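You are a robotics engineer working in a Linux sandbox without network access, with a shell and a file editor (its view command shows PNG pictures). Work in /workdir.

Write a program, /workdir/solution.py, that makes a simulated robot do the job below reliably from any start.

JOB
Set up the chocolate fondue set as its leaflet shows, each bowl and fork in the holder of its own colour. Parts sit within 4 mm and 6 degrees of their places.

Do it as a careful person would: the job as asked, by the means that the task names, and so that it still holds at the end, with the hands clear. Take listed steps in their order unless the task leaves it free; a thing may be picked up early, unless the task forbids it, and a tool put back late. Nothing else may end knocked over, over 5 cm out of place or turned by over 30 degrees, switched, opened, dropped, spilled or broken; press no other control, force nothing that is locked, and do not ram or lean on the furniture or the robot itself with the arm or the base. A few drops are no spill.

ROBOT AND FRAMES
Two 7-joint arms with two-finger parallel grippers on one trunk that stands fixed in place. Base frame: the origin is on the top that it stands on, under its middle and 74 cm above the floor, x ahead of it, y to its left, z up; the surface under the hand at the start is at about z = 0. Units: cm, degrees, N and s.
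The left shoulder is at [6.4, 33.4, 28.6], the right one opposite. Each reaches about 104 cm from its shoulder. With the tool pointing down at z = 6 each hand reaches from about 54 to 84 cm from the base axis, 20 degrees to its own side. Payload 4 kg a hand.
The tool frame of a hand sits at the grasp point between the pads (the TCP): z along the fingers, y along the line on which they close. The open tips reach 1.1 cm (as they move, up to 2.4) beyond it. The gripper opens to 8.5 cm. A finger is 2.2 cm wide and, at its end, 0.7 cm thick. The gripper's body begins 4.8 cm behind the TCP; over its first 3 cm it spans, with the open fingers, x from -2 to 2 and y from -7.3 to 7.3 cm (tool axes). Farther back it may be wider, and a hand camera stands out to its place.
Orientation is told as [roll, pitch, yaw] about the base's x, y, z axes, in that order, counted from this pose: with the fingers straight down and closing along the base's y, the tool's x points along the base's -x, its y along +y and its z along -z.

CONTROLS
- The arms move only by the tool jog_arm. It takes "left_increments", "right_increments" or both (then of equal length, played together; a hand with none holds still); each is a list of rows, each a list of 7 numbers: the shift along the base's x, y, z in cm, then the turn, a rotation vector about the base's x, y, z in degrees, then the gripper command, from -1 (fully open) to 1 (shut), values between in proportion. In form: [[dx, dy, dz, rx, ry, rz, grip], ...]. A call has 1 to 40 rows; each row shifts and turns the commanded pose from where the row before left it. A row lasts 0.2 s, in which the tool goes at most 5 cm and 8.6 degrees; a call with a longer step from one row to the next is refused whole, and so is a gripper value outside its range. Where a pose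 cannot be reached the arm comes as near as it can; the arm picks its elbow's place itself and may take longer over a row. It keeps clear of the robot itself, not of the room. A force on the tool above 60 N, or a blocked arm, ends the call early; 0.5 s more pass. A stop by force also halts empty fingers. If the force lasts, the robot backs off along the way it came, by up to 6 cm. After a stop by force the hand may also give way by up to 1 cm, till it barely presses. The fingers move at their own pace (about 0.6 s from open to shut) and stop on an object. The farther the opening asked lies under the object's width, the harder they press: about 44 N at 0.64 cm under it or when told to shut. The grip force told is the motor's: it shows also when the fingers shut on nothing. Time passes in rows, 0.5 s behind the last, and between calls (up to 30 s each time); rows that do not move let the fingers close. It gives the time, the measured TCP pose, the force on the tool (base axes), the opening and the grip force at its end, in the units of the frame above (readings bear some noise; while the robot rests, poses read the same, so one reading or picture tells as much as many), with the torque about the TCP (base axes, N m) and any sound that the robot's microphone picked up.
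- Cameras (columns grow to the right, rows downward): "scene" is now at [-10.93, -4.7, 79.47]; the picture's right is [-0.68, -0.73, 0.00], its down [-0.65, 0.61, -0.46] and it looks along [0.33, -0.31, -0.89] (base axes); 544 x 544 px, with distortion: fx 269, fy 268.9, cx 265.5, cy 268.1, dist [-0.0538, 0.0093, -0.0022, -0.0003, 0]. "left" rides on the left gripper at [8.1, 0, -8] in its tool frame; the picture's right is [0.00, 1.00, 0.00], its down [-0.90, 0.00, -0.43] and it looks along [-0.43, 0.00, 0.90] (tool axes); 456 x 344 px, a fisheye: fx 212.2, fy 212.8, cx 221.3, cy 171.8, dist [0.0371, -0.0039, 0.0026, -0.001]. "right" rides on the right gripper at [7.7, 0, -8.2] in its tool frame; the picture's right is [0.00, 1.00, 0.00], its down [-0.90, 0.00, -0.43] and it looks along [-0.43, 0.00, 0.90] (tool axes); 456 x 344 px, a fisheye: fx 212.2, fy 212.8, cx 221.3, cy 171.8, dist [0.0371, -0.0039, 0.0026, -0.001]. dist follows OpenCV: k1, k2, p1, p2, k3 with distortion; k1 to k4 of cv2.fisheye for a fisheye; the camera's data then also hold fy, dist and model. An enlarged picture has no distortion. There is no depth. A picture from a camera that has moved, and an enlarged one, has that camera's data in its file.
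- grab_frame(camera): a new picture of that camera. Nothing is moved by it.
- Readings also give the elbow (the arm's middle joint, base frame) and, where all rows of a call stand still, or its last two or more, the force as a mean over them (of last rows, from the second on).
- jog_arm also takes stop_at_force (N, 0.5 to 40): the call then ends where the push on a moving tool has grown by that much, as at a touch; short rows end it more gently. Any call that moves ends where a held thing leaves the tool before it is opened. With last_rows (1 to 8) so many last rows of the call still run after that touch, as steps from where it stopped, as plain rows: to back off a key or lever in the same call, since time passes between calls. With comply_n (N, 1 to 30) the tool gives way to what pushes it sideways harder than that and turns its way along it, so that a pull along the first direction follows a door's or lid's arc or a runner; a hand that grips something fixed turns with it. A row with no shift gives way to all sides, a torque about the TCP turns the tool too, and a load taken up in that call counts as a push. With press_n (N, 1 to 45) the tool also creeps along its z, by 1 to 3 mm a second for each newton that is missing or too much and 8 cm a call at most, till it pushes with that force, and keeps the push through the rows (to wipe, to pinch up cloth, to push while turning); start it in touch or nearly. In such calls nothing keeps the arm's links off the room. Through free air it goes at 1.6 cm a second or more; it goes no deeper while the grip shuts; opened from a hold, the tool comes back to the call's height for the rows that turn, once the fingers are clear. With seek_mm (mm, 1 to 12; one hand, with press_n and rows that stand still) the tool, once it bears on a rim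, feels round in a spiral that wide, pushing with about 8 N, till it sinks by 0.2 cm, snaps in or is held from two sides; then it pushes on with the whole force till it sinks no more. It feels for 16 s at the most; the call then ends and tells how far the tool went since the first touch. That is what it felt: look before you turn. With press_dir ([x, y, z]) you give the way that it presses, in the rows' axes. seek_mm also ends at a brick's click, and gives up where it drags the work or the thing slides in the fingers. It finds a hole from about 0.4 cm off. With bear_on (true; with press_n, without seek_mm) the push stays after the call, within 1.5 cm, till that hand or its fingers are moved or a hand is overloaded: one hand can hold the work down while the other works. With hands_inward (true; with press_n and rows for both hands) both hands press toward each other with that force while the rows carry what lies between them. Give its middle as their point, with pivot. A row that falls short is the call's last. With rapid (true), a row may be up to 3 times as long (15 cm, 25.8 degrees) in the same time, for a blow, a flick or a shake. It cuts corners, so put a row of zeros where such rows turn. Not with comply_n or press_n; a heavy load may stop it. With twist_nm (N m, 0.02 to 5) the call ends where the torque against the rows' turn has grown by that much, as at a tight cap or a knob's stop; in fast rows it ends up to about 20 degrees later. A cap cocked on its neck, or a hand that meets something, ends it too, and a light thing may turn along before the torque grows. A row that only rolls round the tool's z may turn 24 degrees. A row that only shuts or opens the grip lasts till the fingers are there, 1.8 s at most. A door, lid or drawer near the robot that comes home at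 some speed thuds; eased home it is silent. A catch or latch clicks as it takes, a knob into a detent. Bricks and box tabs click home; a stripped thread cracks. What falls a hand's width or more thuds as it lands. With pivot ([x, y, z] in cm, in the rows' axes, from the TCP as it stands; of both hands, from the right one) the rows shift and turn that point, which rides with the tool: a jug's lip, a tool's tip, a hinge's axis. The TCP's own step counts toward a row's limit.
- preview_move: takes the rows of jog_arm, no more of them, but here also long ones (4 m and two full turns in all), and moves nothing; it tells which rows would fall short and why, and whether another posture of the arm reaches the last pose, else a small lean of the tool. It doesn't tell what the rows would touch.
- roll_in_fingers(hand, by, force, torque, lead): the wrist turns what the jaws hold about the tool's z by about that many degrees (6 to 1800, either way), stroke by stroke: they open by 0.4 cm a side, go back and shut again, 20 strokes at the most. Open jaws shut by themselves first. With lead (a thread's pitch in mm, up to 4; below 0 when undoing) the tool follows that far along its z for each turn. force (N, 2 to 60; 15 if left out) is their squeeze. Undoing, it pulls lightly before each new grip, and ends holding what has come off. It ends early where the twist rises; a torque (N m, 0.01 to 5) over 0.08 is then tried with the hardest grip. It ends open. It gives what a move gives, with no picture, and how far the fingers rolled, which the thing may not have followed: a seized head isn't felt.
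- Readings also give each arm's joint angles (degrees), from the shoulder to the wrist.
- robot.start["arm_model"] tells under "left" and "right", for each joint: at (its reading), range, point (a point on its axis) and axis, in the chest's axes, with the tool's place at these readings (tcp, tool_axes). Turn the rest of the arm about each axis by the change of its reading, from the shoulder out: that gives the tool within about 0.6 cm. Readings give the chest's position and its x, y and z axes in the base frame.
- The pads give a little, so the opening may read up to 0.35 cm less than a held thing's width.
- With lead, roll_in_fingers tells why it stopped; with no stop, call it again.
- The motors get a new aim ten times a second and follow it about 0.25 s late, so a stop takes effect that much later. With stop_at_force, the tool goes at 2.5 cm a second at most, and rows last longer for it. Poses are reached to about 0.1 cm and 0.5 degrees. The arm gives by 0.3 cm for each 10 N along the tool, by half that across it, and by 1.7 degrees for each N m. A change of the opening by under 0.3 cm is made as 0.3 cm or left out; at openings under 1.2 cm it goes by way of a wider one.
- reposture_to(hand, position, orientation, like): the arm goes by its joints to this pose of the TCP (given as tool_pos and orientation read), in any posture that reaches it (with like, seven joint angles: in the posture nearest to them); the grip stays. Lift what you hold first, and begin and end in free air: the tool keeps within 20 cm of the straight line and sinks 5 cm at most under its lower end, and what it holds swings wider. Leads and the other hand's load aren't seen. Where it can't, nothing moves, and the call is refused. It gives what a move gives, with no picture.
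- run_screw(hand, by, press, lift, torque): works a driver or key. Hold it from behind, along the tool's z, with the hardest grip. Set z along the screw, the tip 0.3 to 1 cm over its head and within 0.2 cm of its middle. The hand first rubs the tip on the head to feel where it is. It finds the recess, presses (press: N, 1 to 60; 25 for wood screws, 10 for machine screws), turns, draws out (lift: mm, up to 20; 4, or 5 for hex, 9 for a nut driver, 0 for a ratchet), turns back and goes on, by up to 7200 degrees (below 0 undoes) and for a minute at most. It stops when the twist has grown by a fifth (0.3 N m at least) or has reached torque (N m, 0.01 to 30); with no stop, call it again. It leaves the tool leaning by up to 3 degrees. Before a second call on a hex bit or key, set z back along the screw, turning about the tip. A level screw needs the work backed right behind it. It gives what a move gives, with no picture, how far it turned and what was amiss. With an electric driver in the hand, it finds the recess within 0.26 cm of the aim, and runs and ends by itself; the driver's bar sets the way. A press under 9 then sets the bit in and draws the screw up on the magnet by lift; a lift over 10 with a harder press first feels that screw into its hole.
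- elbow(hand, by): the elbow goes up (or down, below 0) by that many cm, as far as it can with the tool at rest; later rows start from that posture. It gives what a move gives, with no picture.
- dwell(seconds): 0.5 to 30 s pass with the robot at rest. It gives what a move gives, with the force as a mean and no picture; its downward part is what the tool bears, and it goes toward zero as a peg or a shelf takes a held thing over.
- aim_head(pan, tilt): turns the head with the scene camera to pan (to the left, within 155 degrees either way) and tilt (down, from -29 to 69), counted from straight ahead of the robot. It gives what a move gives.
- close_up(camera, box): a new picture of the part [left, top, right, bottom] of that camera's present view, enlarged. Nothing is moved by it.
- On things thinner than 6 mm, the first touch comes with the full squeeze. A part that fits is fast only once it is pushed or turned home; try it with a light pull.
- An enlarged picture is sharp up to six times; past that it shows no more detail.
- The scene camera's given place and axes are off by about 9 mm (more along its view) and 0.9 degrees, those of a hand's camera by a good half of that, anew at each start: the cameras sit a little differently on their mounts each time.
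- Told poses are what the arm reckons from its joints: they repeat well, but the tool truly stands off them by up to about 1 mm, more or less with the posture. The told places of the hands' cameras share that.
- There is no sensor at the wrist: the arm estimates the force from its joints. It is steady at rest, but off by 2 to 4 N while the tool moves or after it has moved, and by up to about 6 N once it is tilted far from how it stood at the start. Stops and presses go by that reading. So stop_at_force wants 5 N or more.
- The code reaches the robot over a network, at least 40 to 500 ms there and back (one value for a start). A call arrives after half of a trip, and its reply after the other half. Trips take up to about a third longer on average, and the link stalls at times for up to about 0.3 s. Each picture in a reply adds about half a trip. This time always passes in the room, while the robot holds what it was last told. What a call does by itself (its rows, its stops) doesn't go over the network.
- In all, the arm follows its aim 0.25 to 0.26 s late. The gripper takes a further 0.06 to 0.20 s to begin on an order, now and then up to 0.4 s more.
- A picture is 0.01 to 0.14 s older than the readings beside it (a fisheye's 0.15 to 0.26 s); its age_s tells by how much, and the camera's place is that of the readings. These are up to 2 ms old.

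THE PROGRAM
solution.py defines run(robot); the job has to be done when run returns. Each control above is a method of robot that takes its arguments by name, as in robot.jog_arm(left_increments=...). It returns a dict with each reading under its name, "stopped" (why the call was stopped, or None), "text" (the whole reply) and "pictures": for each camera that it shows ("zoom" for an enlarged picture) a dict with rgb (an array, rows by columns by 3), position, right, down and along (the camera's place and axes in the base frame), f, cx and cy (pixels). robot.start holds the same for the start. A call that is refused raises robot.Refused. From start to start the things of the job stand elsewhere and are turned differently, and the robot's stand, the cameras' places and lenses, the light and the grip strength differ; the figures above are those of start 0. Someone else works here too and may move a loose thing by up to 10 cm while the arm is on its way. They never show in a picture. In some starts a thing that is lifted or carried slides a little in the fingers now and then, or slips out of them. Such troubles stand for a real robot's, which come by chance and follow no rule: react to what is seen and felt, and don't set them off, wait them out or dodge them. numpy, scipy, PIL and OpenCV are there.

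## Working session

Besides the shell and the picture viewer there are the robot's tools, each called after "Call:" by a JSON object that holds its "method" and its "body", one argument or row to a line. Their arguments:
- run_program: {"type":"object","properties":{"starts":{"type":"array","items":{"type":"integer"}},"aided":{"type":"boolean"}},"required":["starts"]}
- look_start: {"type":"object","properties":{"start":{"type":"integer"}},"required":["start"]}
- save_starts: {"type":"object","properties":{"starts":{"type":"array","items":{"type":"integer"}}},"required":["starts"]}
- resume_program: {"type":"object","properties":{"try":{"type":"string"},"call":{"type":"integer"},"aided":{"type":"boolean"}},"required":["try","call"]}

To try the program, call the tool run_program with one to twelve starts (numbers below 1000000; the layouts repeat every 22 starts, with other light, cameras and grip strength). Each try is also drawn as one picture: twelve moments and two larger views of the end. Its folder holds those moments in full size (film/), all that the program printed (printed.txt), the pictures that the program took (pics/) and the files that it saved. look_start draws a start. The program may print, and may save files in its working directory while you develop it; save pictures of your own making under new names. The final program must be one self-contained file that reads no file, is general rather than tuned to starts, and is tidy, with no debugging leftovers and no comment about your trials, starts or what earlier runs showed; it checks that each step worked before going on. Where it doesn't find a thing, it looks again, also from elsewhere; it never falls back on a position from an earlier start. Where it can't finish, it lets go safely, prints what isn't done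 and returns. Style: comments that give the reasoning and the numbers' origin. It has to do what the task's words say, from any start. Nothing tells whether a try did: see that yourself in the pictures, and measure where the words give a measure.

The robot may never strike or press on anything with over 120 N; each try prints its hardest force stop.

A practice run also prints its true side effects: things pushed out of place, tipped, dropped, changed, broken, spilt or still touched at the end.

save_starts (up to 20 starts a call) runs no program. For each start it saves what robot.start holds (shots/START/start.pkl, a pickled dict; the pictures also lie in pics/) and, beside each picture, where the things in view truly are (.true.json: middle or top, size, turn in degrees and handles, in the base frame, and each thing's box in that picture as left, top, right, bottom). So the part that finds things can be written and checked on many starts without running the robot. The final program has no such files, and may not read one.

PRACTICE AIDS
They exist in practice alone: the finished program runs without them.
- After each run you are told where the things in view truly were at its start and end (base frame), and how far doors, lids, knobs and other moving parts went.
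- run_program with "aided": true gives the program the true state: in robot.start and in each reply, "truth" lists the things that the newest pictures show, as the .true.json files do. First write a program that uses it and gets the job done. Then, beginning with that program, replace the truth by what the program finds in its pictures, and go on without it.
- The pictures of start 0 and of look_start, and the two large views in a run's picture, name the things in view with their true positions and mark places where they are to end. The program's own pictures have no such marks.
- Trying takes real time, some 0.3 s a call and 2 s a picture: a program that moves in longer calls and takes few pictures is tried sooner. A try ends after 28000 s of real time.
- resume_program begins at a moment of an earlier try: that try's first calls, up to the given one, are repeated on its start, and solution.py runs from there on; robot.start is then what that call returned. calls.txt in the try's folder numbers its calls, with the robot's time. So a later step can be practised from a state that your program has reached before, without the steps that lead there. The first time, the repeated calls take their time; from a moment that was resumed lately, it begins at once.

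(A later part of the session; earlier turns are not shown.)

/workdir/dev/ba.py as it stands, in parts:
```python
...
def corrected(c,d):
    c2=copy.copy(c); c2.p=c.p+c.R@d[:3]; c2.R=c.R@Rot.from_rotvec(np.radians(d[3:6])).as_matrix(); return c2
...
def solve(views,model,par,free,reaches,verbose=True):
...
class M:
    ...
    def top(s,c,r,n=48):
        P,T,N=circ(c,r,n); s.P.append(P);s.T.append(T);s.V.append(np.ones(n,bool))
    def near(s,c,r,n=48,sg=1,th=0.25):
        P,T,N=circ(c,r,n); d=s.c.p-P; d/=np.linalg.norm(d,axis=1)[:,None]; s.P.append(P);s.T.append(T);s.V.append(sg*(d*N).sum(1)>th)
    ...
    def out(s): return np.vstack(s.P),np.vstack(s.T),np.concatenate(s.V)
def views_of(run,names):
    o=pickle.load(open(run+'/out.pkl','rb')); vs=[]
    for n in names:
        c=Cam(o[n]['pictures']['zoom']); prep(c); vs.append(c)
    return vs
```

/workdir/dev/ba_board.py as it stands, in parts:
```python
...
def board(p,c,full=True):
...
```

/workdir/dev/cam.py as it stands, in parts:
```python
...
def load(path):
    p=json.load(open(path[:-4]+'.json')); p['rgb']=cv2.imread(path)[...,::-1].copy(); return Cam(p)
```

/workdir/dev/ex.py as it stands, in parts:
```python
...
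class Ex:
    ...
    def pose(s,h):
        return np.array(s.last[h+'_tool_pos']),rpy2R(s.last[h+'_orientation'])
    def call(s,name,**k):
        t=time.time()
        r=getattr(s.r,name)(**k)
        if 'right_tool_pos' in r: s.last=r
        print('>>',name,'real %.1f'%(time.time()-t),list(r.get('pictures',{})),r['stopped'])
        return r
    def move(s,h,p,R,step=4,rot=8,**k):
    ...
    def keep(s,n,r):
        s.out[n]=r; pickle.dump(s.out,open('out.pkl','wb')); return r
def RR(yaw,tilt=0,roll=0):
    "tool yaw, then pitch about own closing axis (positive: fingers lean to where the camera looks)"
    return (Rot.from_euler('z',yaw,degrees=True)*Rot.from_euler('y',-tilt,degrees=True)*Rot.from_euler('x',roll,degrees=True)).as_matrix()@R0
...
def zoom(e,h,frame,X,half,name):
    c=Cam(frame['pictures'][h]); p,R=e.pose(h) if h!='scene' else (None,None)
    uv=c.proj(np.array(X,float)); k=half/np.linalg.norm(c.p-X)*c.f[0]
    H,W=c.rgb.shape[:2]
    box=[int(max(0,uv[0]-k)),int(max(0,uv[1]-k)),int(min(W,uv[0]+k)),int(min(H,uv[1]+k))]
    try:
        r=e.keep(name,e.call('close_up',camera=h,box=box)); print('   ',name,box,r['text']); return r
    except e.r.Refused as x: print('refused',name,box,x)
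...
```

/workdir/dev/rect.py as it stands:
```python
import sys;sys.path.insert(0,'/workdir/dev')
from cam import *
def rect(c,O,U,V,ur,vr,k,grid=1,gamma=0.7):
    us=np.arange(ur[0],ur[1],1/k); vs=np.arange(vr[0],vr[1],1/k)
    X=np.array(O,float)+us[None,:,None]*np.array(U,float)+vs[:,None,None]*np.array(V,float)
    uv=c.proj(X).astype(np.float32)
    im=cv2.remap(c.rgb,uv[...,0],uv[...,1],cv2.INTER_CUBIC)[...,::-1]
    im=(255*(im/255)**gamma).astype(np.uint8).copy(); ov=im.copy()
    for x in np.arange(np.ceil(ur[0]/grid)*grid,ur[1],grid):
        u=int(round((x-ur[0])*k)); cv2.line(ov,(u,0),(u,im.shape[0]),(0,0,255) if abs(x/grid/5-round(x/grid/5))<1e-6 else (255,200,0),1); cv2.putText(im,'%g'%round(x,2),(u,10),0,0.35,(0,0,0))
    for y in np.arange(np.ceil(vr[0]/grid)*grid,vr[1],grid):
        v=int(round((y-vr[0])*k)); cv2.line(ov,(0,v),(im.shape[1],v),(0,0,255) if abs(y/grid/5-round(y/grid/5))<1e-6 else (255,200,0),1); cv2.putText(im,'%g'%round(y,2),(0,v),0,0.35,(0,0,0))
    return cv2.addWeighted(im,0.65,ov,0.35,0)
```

```bash
cd /workdir && sed -i 's/^    c2=copy.copy(c); c2.p=c.p+c.R@d\[:3\]; \(.*\); return c2/    c2=copy.copy(c); c2.p=c.p+c.R@d[:3]; \1\n    if len(d)>6: c2.f=c.f*(1+d[6]\/100)\n    return c2/' dev/ba.py && cat > dev/ba3.py <<'E'
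from ba_board import *
p=pickle.load(open('/tmp/p_board.pkl','rb'))
names=['B0','B1','B2','B3','B4','C1','C2','C4','G1','R2']
parts=(('tea light',[41.3,-55.86],1.9,1.55,1),('blue dip bowl',[43.7,-37.8],2.7,3.2,1),('pot ring',[22.4,-71.7],6.4,1.75,0),('fondue pot',[7.14,-63.68],5.2,6.6,0),('fondue pot lid',[38.5,-67.7],5.3,0.85,0))
for n,xy,r,h,f in parts: names+=[n+'0',n+'1']; p['xy'+n]=xy; p['h'+n]=h; p['r'+n]=r
vs=views_of('runs/007_start1',names)
for v,n in zip(vs,names): v.name=n
def model(p,c):
    for n,xy,r,h,f in parts:
        if c.name[:-1]==n:
            m=M(c); C=np.array([*p['xy'+n],0.]); Z=np.array([0,0,1.]); m.top(C+Z*p['h'+n],p['r'+n],200)
            if f: m.near(C,p['r'+n],200,th=0.2)
            return m.out()
    return board(p,c)
geo='hu hv hz hr hi hc bz tu tv tz tr wz wr wi sR sz sr'.split()
for useF in (0,1):
    q=dict(p)
    if useF: q['cam']=np.r_[p['cam'],0]
    q=solve(vs,model,q,['cam','pose']+geo+['xy'+a[0] for a in parts]+['h'+a[0] for a in parts],[8,5,3,2]); print({k:np.round(x,3).tolist() for k,x in q.items()})
    pickle.dump(q,open('/tmp/p_all%d.pkl'%useF,'wb'))
E
time python3 dev/ba3.py
```

```text
8 6630 0.4414745618378574
5 6590 0.34755241711739104
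3 6552 0.30375674368414707
2 6473 0.2891559965735561
{'cam': [0.773, -0.425, 0.841, 0.086, 0.112, 0.166], 'pose': [25.628, -42.11, -1.45], 'hu': 7.501, 'hv': 9.494, 'hz': 2.165, 'hr': 3.146, 'hi': 2.748, 'hc': 2.657, 'bz': 1.611, 'tu': 1.898, 'tv': 11.199, 'tz': 7.546, 'tr': 0.784, 'cu': 0.004, 'wz': 2.09, 'wr': 2.854, 'wi': 2.588, 'sR': 5.197, 'sz': 3.39, 'sr': 0.991, 'xytea light': [41.294, -55.878], 'htea light': 1.564, 'rtea light': 1.9, 'xyblue dip bowl': [43.708, -37.814], 'hblue dip bowl': 3.126, 'rblue dip bowl': 2.7, 'xypot ring': [22.401, -71.711], 'hpot ring': 1.729, 'rpot ring': 6.4, 'xyfondue pot': [7.191, -63.6], 'hfondue pot': 6.785, 'rfondue pot': 5.2, 'xyfondue pot lid': [38.476, -67.704], 'hfondue pot lid': 0.831, 'rfondue pot lid': 5.3}
8 6630 0.4395500446662408
5 6586 0.34585399774915404
3 6552 0.3074220654452787
2 6478 0.2926357298462673
{'cam': [0.782, -0.421, 0.926, 0.099, 0.1, 0.185, -0.354], 'pose': [25.628, -42.112, -1.475], 'hu': 7.507, 'hv': 9.501, 'hz': 2.163, 'hr': 3.147, 'hi': 2.751, 'hc': 2.66, 'bz': 1.609, 'tu': 1.9, 'tv': 11.207, 'tz': 7.547, 'tr': 0.784, 'cu': 0.004, 'wz': 2.086, 'wr': 2.857, 'wi': 2.588, 'sR': 5.202, 'sz': 3.387, 'sr': 0.993, 'xytea light': [41.29, -55.881], 'htea light': 1.56, 'rtea light': 1.9, 'xyblue dip bowl': [43.698, -37.817], 'hblue dip bowl': 3.109, 'rblue dip bowl': 2.7, 'xypot ring': [22.403, -71.715], 'hpot ring': 1.731, 'rpot ring': 6.4, 'xyfondue pot': [7.195, -63.579], 'hfondue pot': 6.776, 'rfondue pot': 5.2, 'xyfondue pot lid': [38.475, -67.709], 'hfondue pot lid': 0.831, 'rfondue pot lid': 5.3}
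real	1m2.120s
user	1m9.997s
sys	0m0.136s
```

```bash
cd /workdir && cat > dev/ba4.py <<'E'
from ba_board import *
from rect import rect
p=pickle.load(open('/tmp/p_all0.pkl','rb')); cam=p['cam']
R7='runs/007_start1'
def cv(run,n): return corrected(views_of(run,[n])[0],cam)
def radial(c,C,z,rmax,k=60):
    return rect(c,[C[0],C[1],z],[1,0,0],[0,1,0],(-rmax,rmax),(-rmax,rmax),400/2/rmax,0.2 if rmax<1.5 else (0.5 if rmax<4 else 1),0.55)[:400,:400]
def side(c,C,ur,vr,k):
    d=np.array([C[0],C[1],0])-c.p; d[2]=0; d/=np.linalg.norm(d)
    return rect(c,[C[0],C[1],0],[-d[1],d[0],0],[0,0,1],ur,vr,k,0.5 if ur[1]<4 else 1,0.55)
x,y,a=p['pose']; a=np.radians(a); U=np.array([np.cos(a),np.sin(a)]);V=np.array([-U[1],U[0]]); O=np.array([x,y])
ims=[radial(cv(R7,'C4'),O+5.2*(.5*U+.866*V),3.4,1.2), radial(cv(R7,'G4'),O+1.9*U+11.2*V,7.6,1.2), radial(cv(R7,'G4'),O+7.5*U+9.5*V,2.2,3.5), radial(cv(R7,'C4'),O,2.1,3.5),
 radial(cv(R7,'pot ring0'),p['xypot ring'],1.78,7), radial(cv(R7,'fondue pot0'),p['xyfondue pot'],6.6,7), radial(cv(R7,'fondue pot lid0'),p['xyfondue pot lid'],3.6,3), radial(cv(R7,'blue dip bowl0'),p['xyblue dip bowl'],3.2,3.5)]
cv2.imwrite('/tmp/a.png',np.vstack([np.hstack(ims[:4]),np.hstack(ims[4:])]))
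R5='runs/005_start1'
o=[side(cv(R5,'pot ring'),p['xypot ring'],(-7,7),(-2,6),40),side(cv(R5,'fondue pot'),p['xyfondue pot'],(-7,11),(-1,7),40),side(cv(R5,'fondue pot lid'),p['xyfondue pot lid'],(-6,6),(-3,5),40)]
cv2.imwrite('/tmp/b.png',np.hstack(o))
E
time python3 dev/ba4.py
```

```text
real	0m0.830s
user	0m0.845s
sys	0m0.160s
```

View /tmp/a.png

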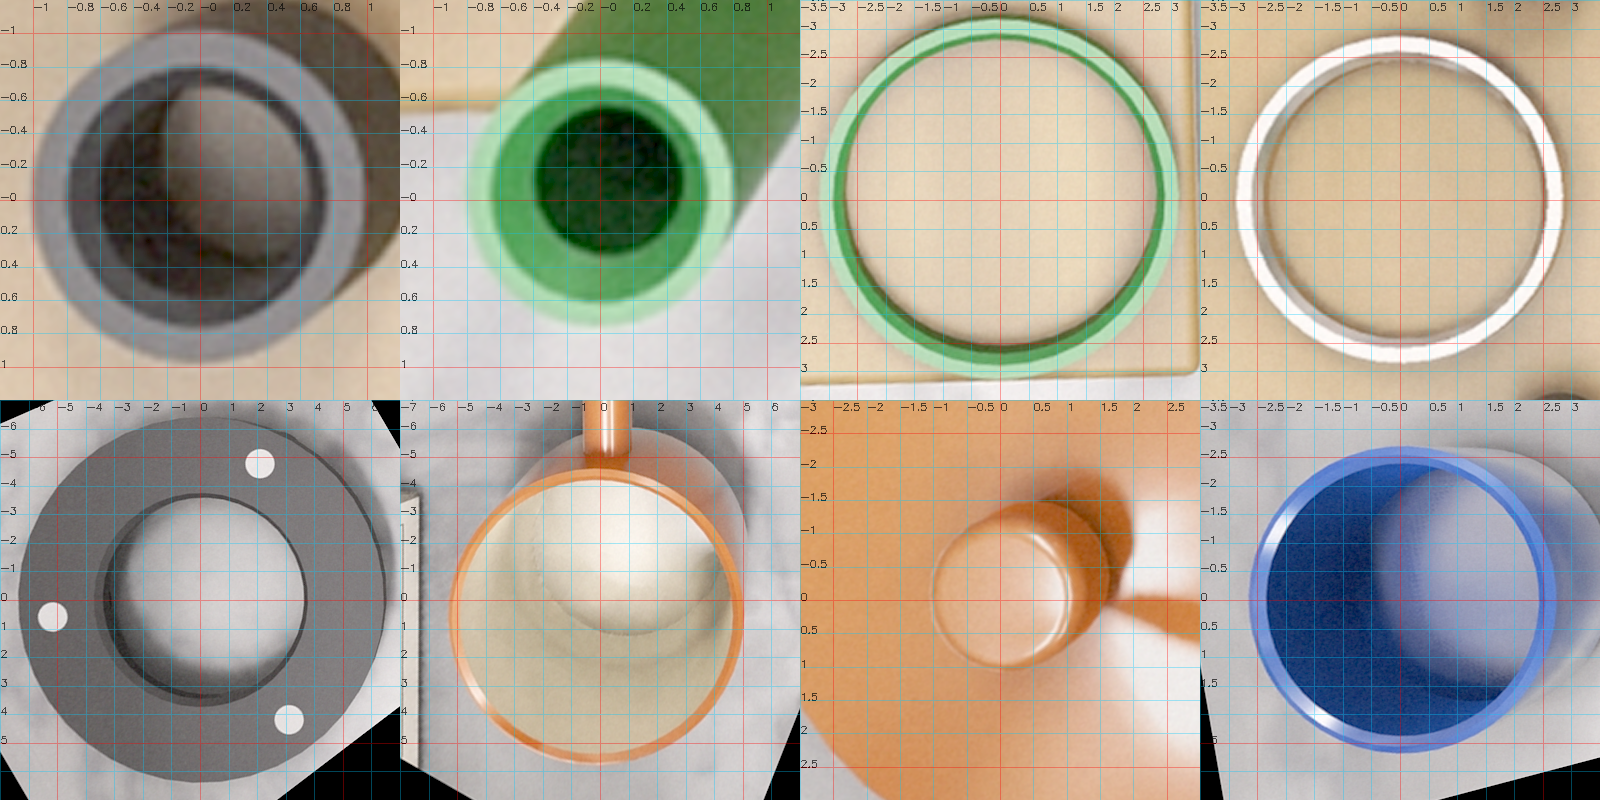

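View /tmp/b.png

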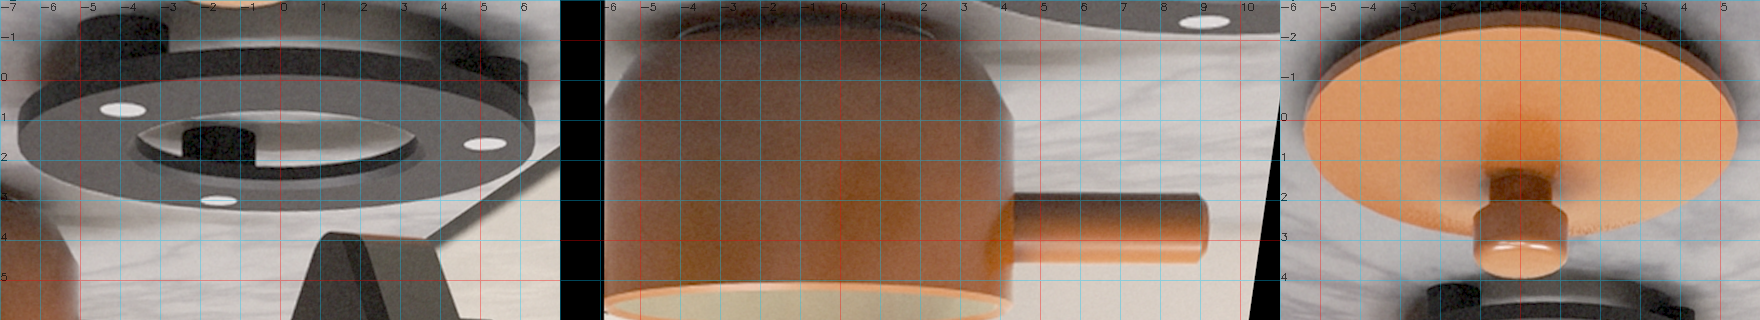

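```bash
cd /workdir && cat > solution.py <<'E'
import sys; sys.path.insert(0,'/workdir/dev')
from ex import *
def rows_to(e,p,R,g=-1,p0=None,R0_=None,n=6):
    if p0 is None: p0,R0_=e.pose('right')
    d=np.array(p,float)-p0; w=Rot.from_matrix(R@R0_.T).as_rotvec(degrees=True)
    return [list(map(float,np.r_[d/n,w/n,g]))]*n
def run(robot):
    e=Ex(robot)
    e.move('left',[45,25,40],RR(20))
    e.move('right',[40,-45,30],RR(90))
    r=e.call('elbow',hand='right',by=20); print(r['text'])
    e.move('right',[36,-33,30],RR(180))
    e.move('right',[26,-55,25],RR(130,20))
    e.move('right',[26,-10,25],RR(230,20))
    e.move('right',[30,-33,25],RR(180,30))
    r=e.call('preview_move',right_increments=[[0,0,1,0,0,0,-1]]); print(r)
    for tilt in (25,35,45):
      for z in (3,15,22,30):
        R=RR(180,tilt); a=rows_to(e,[24,-33,z],R,n=2,g=-0.3)
        t=robot.preview_move(right_increments=a+[[-0.5,0,0,0,0,0,-0.3]]*34)['text']; print('A',tilt,z,t[:330])
    e.move('right',[32,-33,25],RR(100,0))
    e.move('right',[32,-33,25],RR(25,-20))
    for tilt in (-25,-35,-45):
      for z in (3,15,22):
        R=RR(20,tilt); a=rows_to(e,[24,-33,z],R,n=2,g=-0.3)
        t=robot.preview_move(right_increments=a+[[-0.5,0,0,0,0,0,-0.3]]*34)['text']; print('B',tilt,z,t[:330])
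    e.move('right',[40,-33,25],RR(100,0))
    e.move('right',[45,-28,20],RR(180,20))
    r=e.move('right',[55,-28,20],RR(180,50)); print(r['text'])
    r=e.call('jog_arm',right_increments=[[0,0,0,0,0,0,-1]]); print(r['right_tool_pos'],r['right_orientation'])
    r=e.call('jog_arm',right_increments=[[-3,0,0,0,-8,0,-1]]*3); print(r['right_tool_pos'],r['right_orientation'])
    e.move('right',[40,-25,12],RR(180,0))
    r=e.call('jog_arm',right_increments=[[0,0,0,0,0,0,1]]); print(r['t'],r['right_grip_width'])
    e.move('right',[40,-25,5],RR(180,0)) if e.grip.update(right=1) is None else 0
    r=e.call('jog_arm',right_increments=[[0,0,-0.2,0,0,0,1]]*20,stop_at_force=6); print(r)
    r=e.call('dwell',seconds=0.5); print(r['right_tool_pos'],r['right_wrist_force'])
    r=e.call('jog_arm',right_increments=[[0,0,1,0,0,0,1]]*2); print(r['right_tool_pos'],r['right_wrist_force'])
    r=e.call('jog_arm',right_increments=[[0,0,-0.5,0,0,0,1]]*10,stop_at_force=6); print(r['t'],r['right_tool_pos'],r['right_wrist_force'],r['stopped'])
    r=e.call('jog_arm',right_increments=[[0,0,1,0,0,0,1]]*2); print(r['right_tool_pos'],r['right_wrist_force'])
E
```

```text
(no output)
```

Call:
{"method": "run_program", "body": {
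  "starts": [1],
  "aided": true
}}

```text
start 1: the program ran to its end; ended at 50 s after 44 calls; force stops 0; side effects: none; picture: runs/008_start1/film.png
truly, at the start (base frame, cm): fondue board middle [25.7, -42.1, 3.8], turned 89.0 degrees; burner cup middle [4.6, -44.0, 1.1], turned 25.0 degrees; tea light middle [41.3, -55.8, 0.8], turned -71.0 degrees; stand leg middle [23.4, -16.7, 4.6], turned 81.0 degrees; stand leg middle [24.2, -11.7, 4.6], turned 81.0 degrees; stand leg middle [25.0, -6.8, 4.6], turned 81.0 degrees; pot ring middle [22.5, -71.7, 0.9], turned 84.0 degrees; fondue pot middle [7.1, -65.3, 3.3], turned 0.0 degrees; fondue pot lid middle [38.6, -67.7, 1.8], turned -30.0 degrees; green dip bowl middle [33.6, -6.9, 1.6], turned 4.0 degrees; green fondue fork middle [19.2, -13.2, 8.5], turned 81.0 degrees; yellow dip bowl middle [39.8, -15.1, 1.6], turned -14.0 degrees; yellow fondue fork middle [19.9, -8.7, 8.5], turned 81.0 degrees; red dip bowl middle [8.8, -12.9, 1.6], turned -46.0 degrees; red fondue fork middle [20.6, -4.1, 8.5], turned 81.0 degrees; blue dip bowl middle [43.7, -37.7, 1.6], turned 32.0 degrees
truly, at the end (base frame, cm): fondue board middle [25.7, -42.1, 3.8], turned 89.0 degrees; burner cup middle [4.6, -44.0, 1.1], turned 25.0 degrees; tea light middle [41.3, -55.8, 0.8], turned -71.0 degrees; stand leg middle [23.4, -16.7, 4.6], turned 81.0 degrees; stand leg middle [24.2, -11.7, 4.6], turned 81.0 degrees; stand leg middle [25.0, -6.8, 4.6], turned 81.0 degrees; pot ring middle [22.5, -71.7, 0.9], turned 84.0 degrees; fondue pot middle [7.1, -65.3, 3.3], turned 0.0 degrees; fondue pot lid middle [38.6, -67.7, 1.8], turned -30.0 degrees; green dip bowl middle [33.6, -6.9, 1.6], turned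 4.0 degrees; green fondue fork middle [19.2, -13.2, 8.5], turned 81.0 degrees; yellow dip bowl middle [39.8, -15.1, 1.6], turned -14.0 degrees; yellow fondue fork middle [19.9, -8.7, 8.5], turned 81.0 degrees; red dip bowl middle [8.8, -12.9, 1.6], turned -46.0 degrees; red fondue fork middle [20.6, -4.1, 8.5], turned 81.0 degrees; blue dip bowl middle [43.7, -37.7, 1.6], turned 32.0 degrees
w': 25.0, 'tilt': 0, 'foot_top_z': [0.0, 2.1]}, {'name': 'tea light', 'centre': [41.3, -55.8, 0.8], 'size': [3.8, 3.8, 1.6], 'yaw': -71.0, 'tilt': 0, 'foot_top_z': [0.0, 1.6]}, {'name': 'stand leg', 'centre': [23.4, -16.7, 4.6], 'size': [1.2, 1.2, 7.5], 'yaw': 81.0, 'tilt': 0, 'foot_top_z': [0.8, 8.3]}, {'name': 'stand leg', 'centre': [24.2, -11.7, 4.6], 'size': [1.2, 1.2, 7.5], 'yaw': 81.0, 'tilt': 0, 'foot_top_z': [0.8, 8.3]}, {'name': 'stand leg', 'centre': [25.0, -6.8, 4.6], 'size': [1.2, 1.2, 7.5], 'yaw': 81.0, 'tilt': 0, 'foot_top_z': [0.8, 8.3]}, {'name': 'pot ring', 'centre': [22.5, -71.7, 0.9], 'size': [12.8, 12.8, 1.8], 'yaw': 84.0, 'tilt': 0, 'foot_top_z': [0.0, 1.8]}, {'name': 'fondue pot', 'centre': [7.1, -65.3, 3.3], 'size': [10.4, 15.1, 6.6], 'yaw': 0.0, 'tilt': 0, 'foot_top_z': [0.0, 6.6]}, {'name': 'fondue pot lid', 'centre': [38.6, -67.7, 1.8], 'size': [10.6, 10.6, 3.6], 'yaw': -30.0, 'tilt': 0, 'foot_top_z': [0.0, 3.6]}, {'name': 'green dip bowl', 'centre': [33.6, -6.9, 1.6], 'size': [5.4, 5.4, 3.2], 'yaw': 4.0, 'tilt': 0, 'foot_top_z': [0.0, 3.2]}, {'name': 'green fondue fork', 'centre': [19.2, -13.2, 8.5], 'size': [1.2, 1.2, 15.5], 'yaw': 81.0, 'tilt': 3, 'foot_top_z': [0.8, 16.3]}, {'name': 'yellow dip bowl', 'centre': [39.8, -15.1, 1.6], 'size': [5.4, 5.4, 3.2], 'yaw': -14.0, 'tilt': 0, 'foot_top_z': [0.0, 3.2]}, {'name': 'yellow fondue fork', 'centre': [19.9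, -8.7, 8.5], 'size': [1.2, 1.2, 15.5], 'yaw': 81.0, 'tilt': 3, 'foot_top_z': [0.8, 16.3]}, {'name': 'red dip bowl', 'centre': [8.8, -12.9, 1.6], 'size': [5.4, 5.4, 3.2], 'yaw': -46.0, 'tilt': 0, 'foot_top_z': [0.0, 3.2]}, {'name': 'red fondue fork', 'centre': [20.6, -4.1, 8.5], 'size': [1.2, 1.2, 15.5], 'yaw': 81.0, 'tilt': 3, 'foot_top_z': [0.8, 16.3]}, {'name': 'blue dip bowl', 'centre': [43.7, -37.7, 1.6], 'size': [5.4, 5.4, 3.2], 'yaw': 32.0, 'tilt': 0, 'foot_top_z': [0.0, 3.2]}], 'pictures': {}}
>> dwell real 1.6 [] None
[40.01, -24.95, 2.42] [0.1, 0.5, 2.6]
>> jog_arm real 0.9 [] None
[39.99, -24.96, 4.38] [-0.1, 0.5, -1.0]
>> jog_arm real 1.6 [] stopped in row 6 (right hand): the force on the tool changed by as much as was asked; the commanded pose now lies on the row's line, as far along as the tool got
48.6 [40.01, -24.96, 2.43] [-0.8, -0.6, 2.3] stopped in row 6 (right hand): the force on the tool changed by as much as was asked; the commanded pose now lies on the row's line, as far along as the tool got
>> jog_arm real 0.9 [] None
[39.98, -25.0, 4.39] [0.3, 0.0, 0.2]
```

```bash
cd /workdir && grep -v '^>> jog_arm real ... \[\] None' runs/008_start1/printed.txt | grep -v -E '^(left_|chest|head|right_(mom|fin|wri))' | cut -c1-420
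```

```text
   at [45.1, 24.88, 40.05] [0.0, 0.0, 19.9] [19.4, 11.5, 10.3, 76.4, -2.1, 92.2, 150.7] [1.4, -1.3, 1.0] err [ 0.1  -0.12  0.05]
   at [39.96, -44.98, 30.01] [0.0, -0.1, 90.1] [17.4, 9.2, 43.7, 100.1, -6.7, 73.4, -62.1] [-0.6, 0.7, 1.0] err [-0.04  0.02  0.01]
>> elbow real 1.7 [] None
t: 6.9
right_tool_pos: [39.98, -44.97, 30.02]
right_orientation: [0.0, -0.1, 89.9]
right_grip_width: 8.52
right_joint angles: [17.4, 9.2, 43.7, 100.0, -6.7, 73.4, -62.2]
right_elbow: [13.1, -31.5, 70.0]
right hand out of reach, approached as far as the arm can: row 1
   at [35.97, -32.92, 30.04] [-0.1, 0.1, -179.6] [26.4, -0.8, 26.5, 108.6, 0.3, 72.0, 0.4] [0.1, 0.6, -0.1] err [-0.03  0.08  0.04]
   at [26.17, -54.84, 24.98] [-0.1, -19.8, 129.9] [-9.4, 22.4, 53.5, 102.0, -13.3, 84.4, 17.4] [-1.5, 1.7, 0.9] err [ 0.17  0.16 -0.02]
   at [25.96, -10.19, 25.02] [0.4, -20.1, -130.2] [56.3, 18.0, 9.4, 99.6, -1.5, 82.7, 3.5] [0.6, 2.6, 1.0] err [-0.04 -0.19  0.02]
   at [29.99, -32.84, 25.04] [-0.3, -30.0, 179.9] [23.9, 19.1, 31.7, 105.3, -5.7, 88.3, 10.6] [0.2, 1.7, 1.3] err [-0.01  0.16  0.04]
>> preview_move real 0.9 [] None
{'stopped': None, 'text': 'every row is in reach', 'every row is in reach': '', 'truth': [{'name': 'fondue board', 'centre': [25.7, -42.1, 3.8], 'size': [26.0, 22.0, 7.6], 'yaw': 89.0, 'tilt': 0, 'foot_top_z': [0.0, 7.6]}, {'name': 'burner cup', 'centre': [4.6, -44.0, 1.1], 'size': [4.8, 4.8, 2.1], 'yaw': 25.0, 'tilt': 0, 'foot_top_z': [0.0, 2.1]}, {'name': 'tea light', 'centre': [41.3, -55.8, 0.8], 'size': [3.8, 3.8
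A 25 3 right hand would fall short: row 19, 20, 21, 22, 23, 24, 25, 26, 27, 28, 29, 30, 31, 32, 33, 34, 35, 36 (row 19: joint 4 at its end (1 is at the shoulder); short by 0.6 cm and 0.0 degrees; no clear posture reaches the last pose from here)
A 25 15 right hand would fall short: row 26, 27, 28, 29, 30, 31, 32, 33, 34, 35, 36 (row 26: the arm would meet the robot's body; short by 0.5 cm and 0.0 degrees; no clear posture reaches the last pose from here)
A 25 22 right hand would fall short: row 27, 28, 29, 30, 31, 32, 33, 34, 35, 36 (row 27: the arm would meet the robot's body; short by 0.5 cm and 0.0 degrees; no clear posture reaches the last pose from here)
A 25 30 right hand would fall short: row 27, 28, 29, 30, 31, 32, 33, 34, 35, 36 (row 27: the arm would meet the robot's body; short by 0.5 cm and 0.0 degrees; no clear posture reaches the last pose from here)
A 35 3 right hand would fall short: row 28, 29, 30, 31, 32, 33, 34, 35, 36 (row 28: joint 4 at its end (1 is at the shoulder); short by 0.5 cm and 0.0 degrees; no clear posture reaches the last pose from here)
A 35 15 right hand would fall short: row 28, 29, 30, 31, 32, 33, 34, 35, 36 (row 28: the arm would meet the robot's body; short by 0.5 cm and 0.0 degrees; no clear posture reaches the last pose from here)
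A 35 22 right hand would fall short: row 29, 30, 31, 32, 33, 34, 35, 36 (row 29: the arm would meet the robot's body; short by 0.5 cm and 0.0 degrees; no clear posture reaches the last pose from here)
A 35 30 right hand would fall short: row 26, 27, 28, 29, 30, 31, 32, 33, 34, 35, 36 (row 26: the arm would meet the robot's body; short by 0.5 cm and 0.0 degrees; no clear posture reaches the last pose from here)
A 45 3 right hand would fall short: row 29, 30, 31, 32, 33, 34, 35, 36 (row 29: the arm would meet the robot's body; short by 0.8 cm and 0.0 degrees; no clear posture reaches the last pose from here)
A 45 15 right hand would fall short: row 28, 29, 30, 31, 32, 33, 34, 35, 36 (row 28: the arm would meet the robot's body; short by 0.6 cm and 0.0 degrees; no clear posture reaches the last pose from here)
A 45 22 right hand would fall short: row 29, 30, 31, 32, 33, 34, 35, 36 (row 29: the arm would meet the robot's body; short by 0.4 cm and 0.0 degrees; no clear posture reaches the last pose from here)
A 45 30 right hand would fall short: row 26, 27, 28, 29, 30, 31, 32, 33, 34, 35, 36 (row 26: the arm would meet the robot's body; short by 0.4 cm and 0.0 degrees; no clear posture reaches the last pose from here)
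   at [31.91, -33.04, 25.02] [0.1, -0.4, 100.1] [35.0, -4.0, 33.9, 121.1, 2.1, 62.4, -82.0] [-0.3, -0.3, 0.6] err [-0.09 -0.04  0.02]
   at [32.07, -33.05, 25.02] [0.1, 20.3, 25.1] [35.0, 13.0, 34.3, 108.7, 1.1, 79.0, -155.5] [-0.1, 1.5, 0.6] err [ 0.07 -0.05  0.02]
B -25 3 right hand would fall short: row 16, 17, 18, 19, 20, 21, 22, 23, 24, 25, 26, 27, 28, 29, 30, 31, 32, 33, 34, 35, 36 (row 16: joint 4, 7 at its end (1 is at the shoulder); short by 0.6 cm and 0.0 degrees; no clear posture reaches the last pose from here)
B -25 15 right hand would fall short: row 20, 21, 22, 23, 24, 25, 26, 27, 28, 29, 30, 31, 32, 33, 34, 35, 36 (row 20: the arm would meet the robot's body; short by 0.4 cm and 0.0 degrees; no clear posture reaches the last pose from here)
B -25 22 right hand would fall short: row 22, 23, 24, 25, 26, 27, 28, 29, 30, 31, 32, 33, 34, 35, 36 (row 22: the arm would meet the robot's body; short by 0.4 cm and 0.0 degrees; no clear posture reaches the last pose from here)
B -35 3 right hand would fall short: row 22, 23, 24, 25, 26, 27, 28, 29, 30, 31, 32, 33, 34, 35, 36 (row 22: the arm would meet the robot's body; short by 0.5 cm and 0.0 degrees; no clear posture reaches the last pose from here)
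B -35 15 right hand would fall short: row 24, 25, 26, 27, 28, 29, 30, 31, 32, 33, 34, 35, 36 (row 24: the arm would meet the robot's body; short by 0.5 cm and 0.0 degrees; no clear posture reaches the last pose from here)
B -35 22 right hand would fall short: row 23, 24, 25, 26, 27, 28, 29, 30, 31, 32, 33, 34, 35, 36 (row 23: the arm would meet the robot's body; short by 0.4 cm and 0.0 degrees; no clear posture reaches the last pose from here)
B -45 3 right hand would fall short: row 25, 26, 27, 28, 29, 30, 31, 32, 33, 34, 35, 36 (row 25: the arm would meet the robot's body; short by 0.4 cm and 0.0 degrees; no clear posture reaches the last pose from here)
B -45 15 right hand would fall short: row 25, 26, 27, 28, 29, 30, 31, 32, 33, 34, 35, 36 (row 25: the arm would meet the robot's body; short by 0.7 cm and 0.0 degrees; no clear posture reaches the last pose from here)
B -45 22 right hand would fall short: row 24, 25, 26, 27, 28, 29, 30, 31, 32, 33, 34, 35, 36 (row 24: the arm would meet the robot's body; short by 0.4 cm and 0.0 degrees; no clear posture reaches the last pose from here)
   at [39.95, -33.0, 24.97] [0.0, 0.1, 100.0] [22.0, 8.1, 25.4, 109.6, -3.8, 63.1, -75.2] [-1.7, -0.3, 0.7] err [-0.05  0.   -0.03]
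   at [44.96, -28.04, 20.02] [0.1, -20.2, 179.9] [10.5, 32.0, 7.8, 87.0, -5.2, 81.4, -1.4] [-0.2, 0.9, 1.1] err [-0.04 -0.04  0.02]
   at [52.04, -28.09, 20.1] [0.0, -40.7, -180.0] [2.7, 58.4, -4.3, 44.8, -0.5, 117.4, -6.3] [-2.2, 3.0, 1.6] err [-2.96 -0.09  0.1 ]
t: 33.8
right_tool_pos: [52.04, -28.09, 20.1]
right_orientation: [0.0, -40.7, -180.0]
right_grip_width: 8.52
right_joint angles: [2.7, 58.4, -4.3, 44.8, -0.5, 117.4, -6.3]
right_elbow: [41.79, -31.79, 50.6]
right hand out of reach, approached as far as the arm can: row 3 (row 3: joint 6 at its end (1 is at the shoulder); short by 0.5 cm and 2.0 degrees)
right joints allow a turn about the tool's z of: [170.0, -190.0]
[52.02, -28.09, 20.08] [-0.1, -40.8, -179.9]
[43.06, -28.03, 20.05] [-0.2, -16.8, -179.9]
   at [40.06, -24.99, 12.05] [0.1, -0.2, 179.9] [8.7, 22.0, -5.7, 119.7, 3.5, 38.6, -16.8] [-1.1, 0.8, 0.1] err [0.06 0.01 0.05]
40.3 0.0
   at [39.97, -25.02, 5.0] [0.0, 0.0, 179.9] [10.0, 31.4, -4.0, 124.0, 5.1, 24.7, -18.2] [-0.4, 1.2, -0.3] err [-0.03 -0.02  0.  ]
>> jog_arm real 2.5 [] stopped in row 15 (right hand): the force on the tool changed by as much as was asked; the commanded pose now lies on the row's line, as far along as the tool got
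{'stopped': "stopped in row 15 (right hand): the force on the tool changed by as much as was asked; the commanded pose now lies on the row's line, as far along as the tool got", 'text': "t: 44.8\nleft_tool_pos: [45.1, 24.89, 40.03]\nleft_orientation: [0.0, 0.0, 19.9]\nleft_wrist_force: [0.9, -1.4, 0.9]\nleft_moment: [0.3, 0.19, -0.05]\nleft_grip_width: 8.52\nleft_finger_force: 0.0\nleft_joint angles: [19.4, 11.5, 10.
>> dwell real 1.6 [] None
[40.01, -24.95, 2.42] [0.1, 0.5, 2.6]
[39.99, -24.96, 4.38] [-0.1, 0.5, -1.0]
>> jog_arm real 1.6 [] stopped in row 6 (right hand): the force on the tool changed by as much as was asked; the commanded pose now lies on the row's line, as far along as the tool got
48.6 [40.01, -24.96, 2.43] [-0.8, -0.6, 2.3] stopped in row 6 (right hand): the force on the tool changed by as much as was asked; the commanded pose now lies on the row's line, as far along as the tool got
[39.98, -25.0, 4.39] [0.3, 0.0, 0.2]
```

```bash
cd /workdir && cat > solution.py <<'E'
import sys; sys.path.insert(0,'/workdir/dev')
from ex import *
def run(robot):
    e=Ex(robot); e.out['start']=robot.start
    p,R=e.pose('left'); c=np.array([6,33,0.]); a=np.degrees(np.arctan2(p[1]-33,p[0]-6))
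    rows=[];q=p
    for i in range(1,13):
        n=c+Rot.from_euler('z',-a*i/12,degrees=True).apply(p-c); rows.append(list(map(float,np.r_[n-q,0,0,-a/12,-1]))); q=n
    e.call('jog_arm',left_increments=rows)
    e.move('right',[40,-45,38],RR(70))
    for f,r,z,t in ((-65,36,40,0),(-32,36,40,0),(0,36,40,0),(32,36,40,0),(65,36,40,0),(10,30,24,20)):
        e.move('right',[6+r*np.cos(np.radians(f)),-33+r*np.sin(np.radians(f)),z],RR(180+f,t))
        e.out['pose%d'%f]=e.last
        e.out['f%d'%f]=e.call('grab_frame',camera='right')
        e.out['z%d'%f]=e.call('close_up',camera='right',box=[88,0,368,250])
    e.move('right',[30,-15,36],RR(215,0))
    f=e.keep('s',e.call('grab_frame',camera='scene'))
    B=[t for t in robot.start['truth'] if t['name']=='fondue board'][0]['centre']
    zoom(e,'scene',f,[-10,B[1],12],24,'leaf')
E
```

```text
(no output)
```

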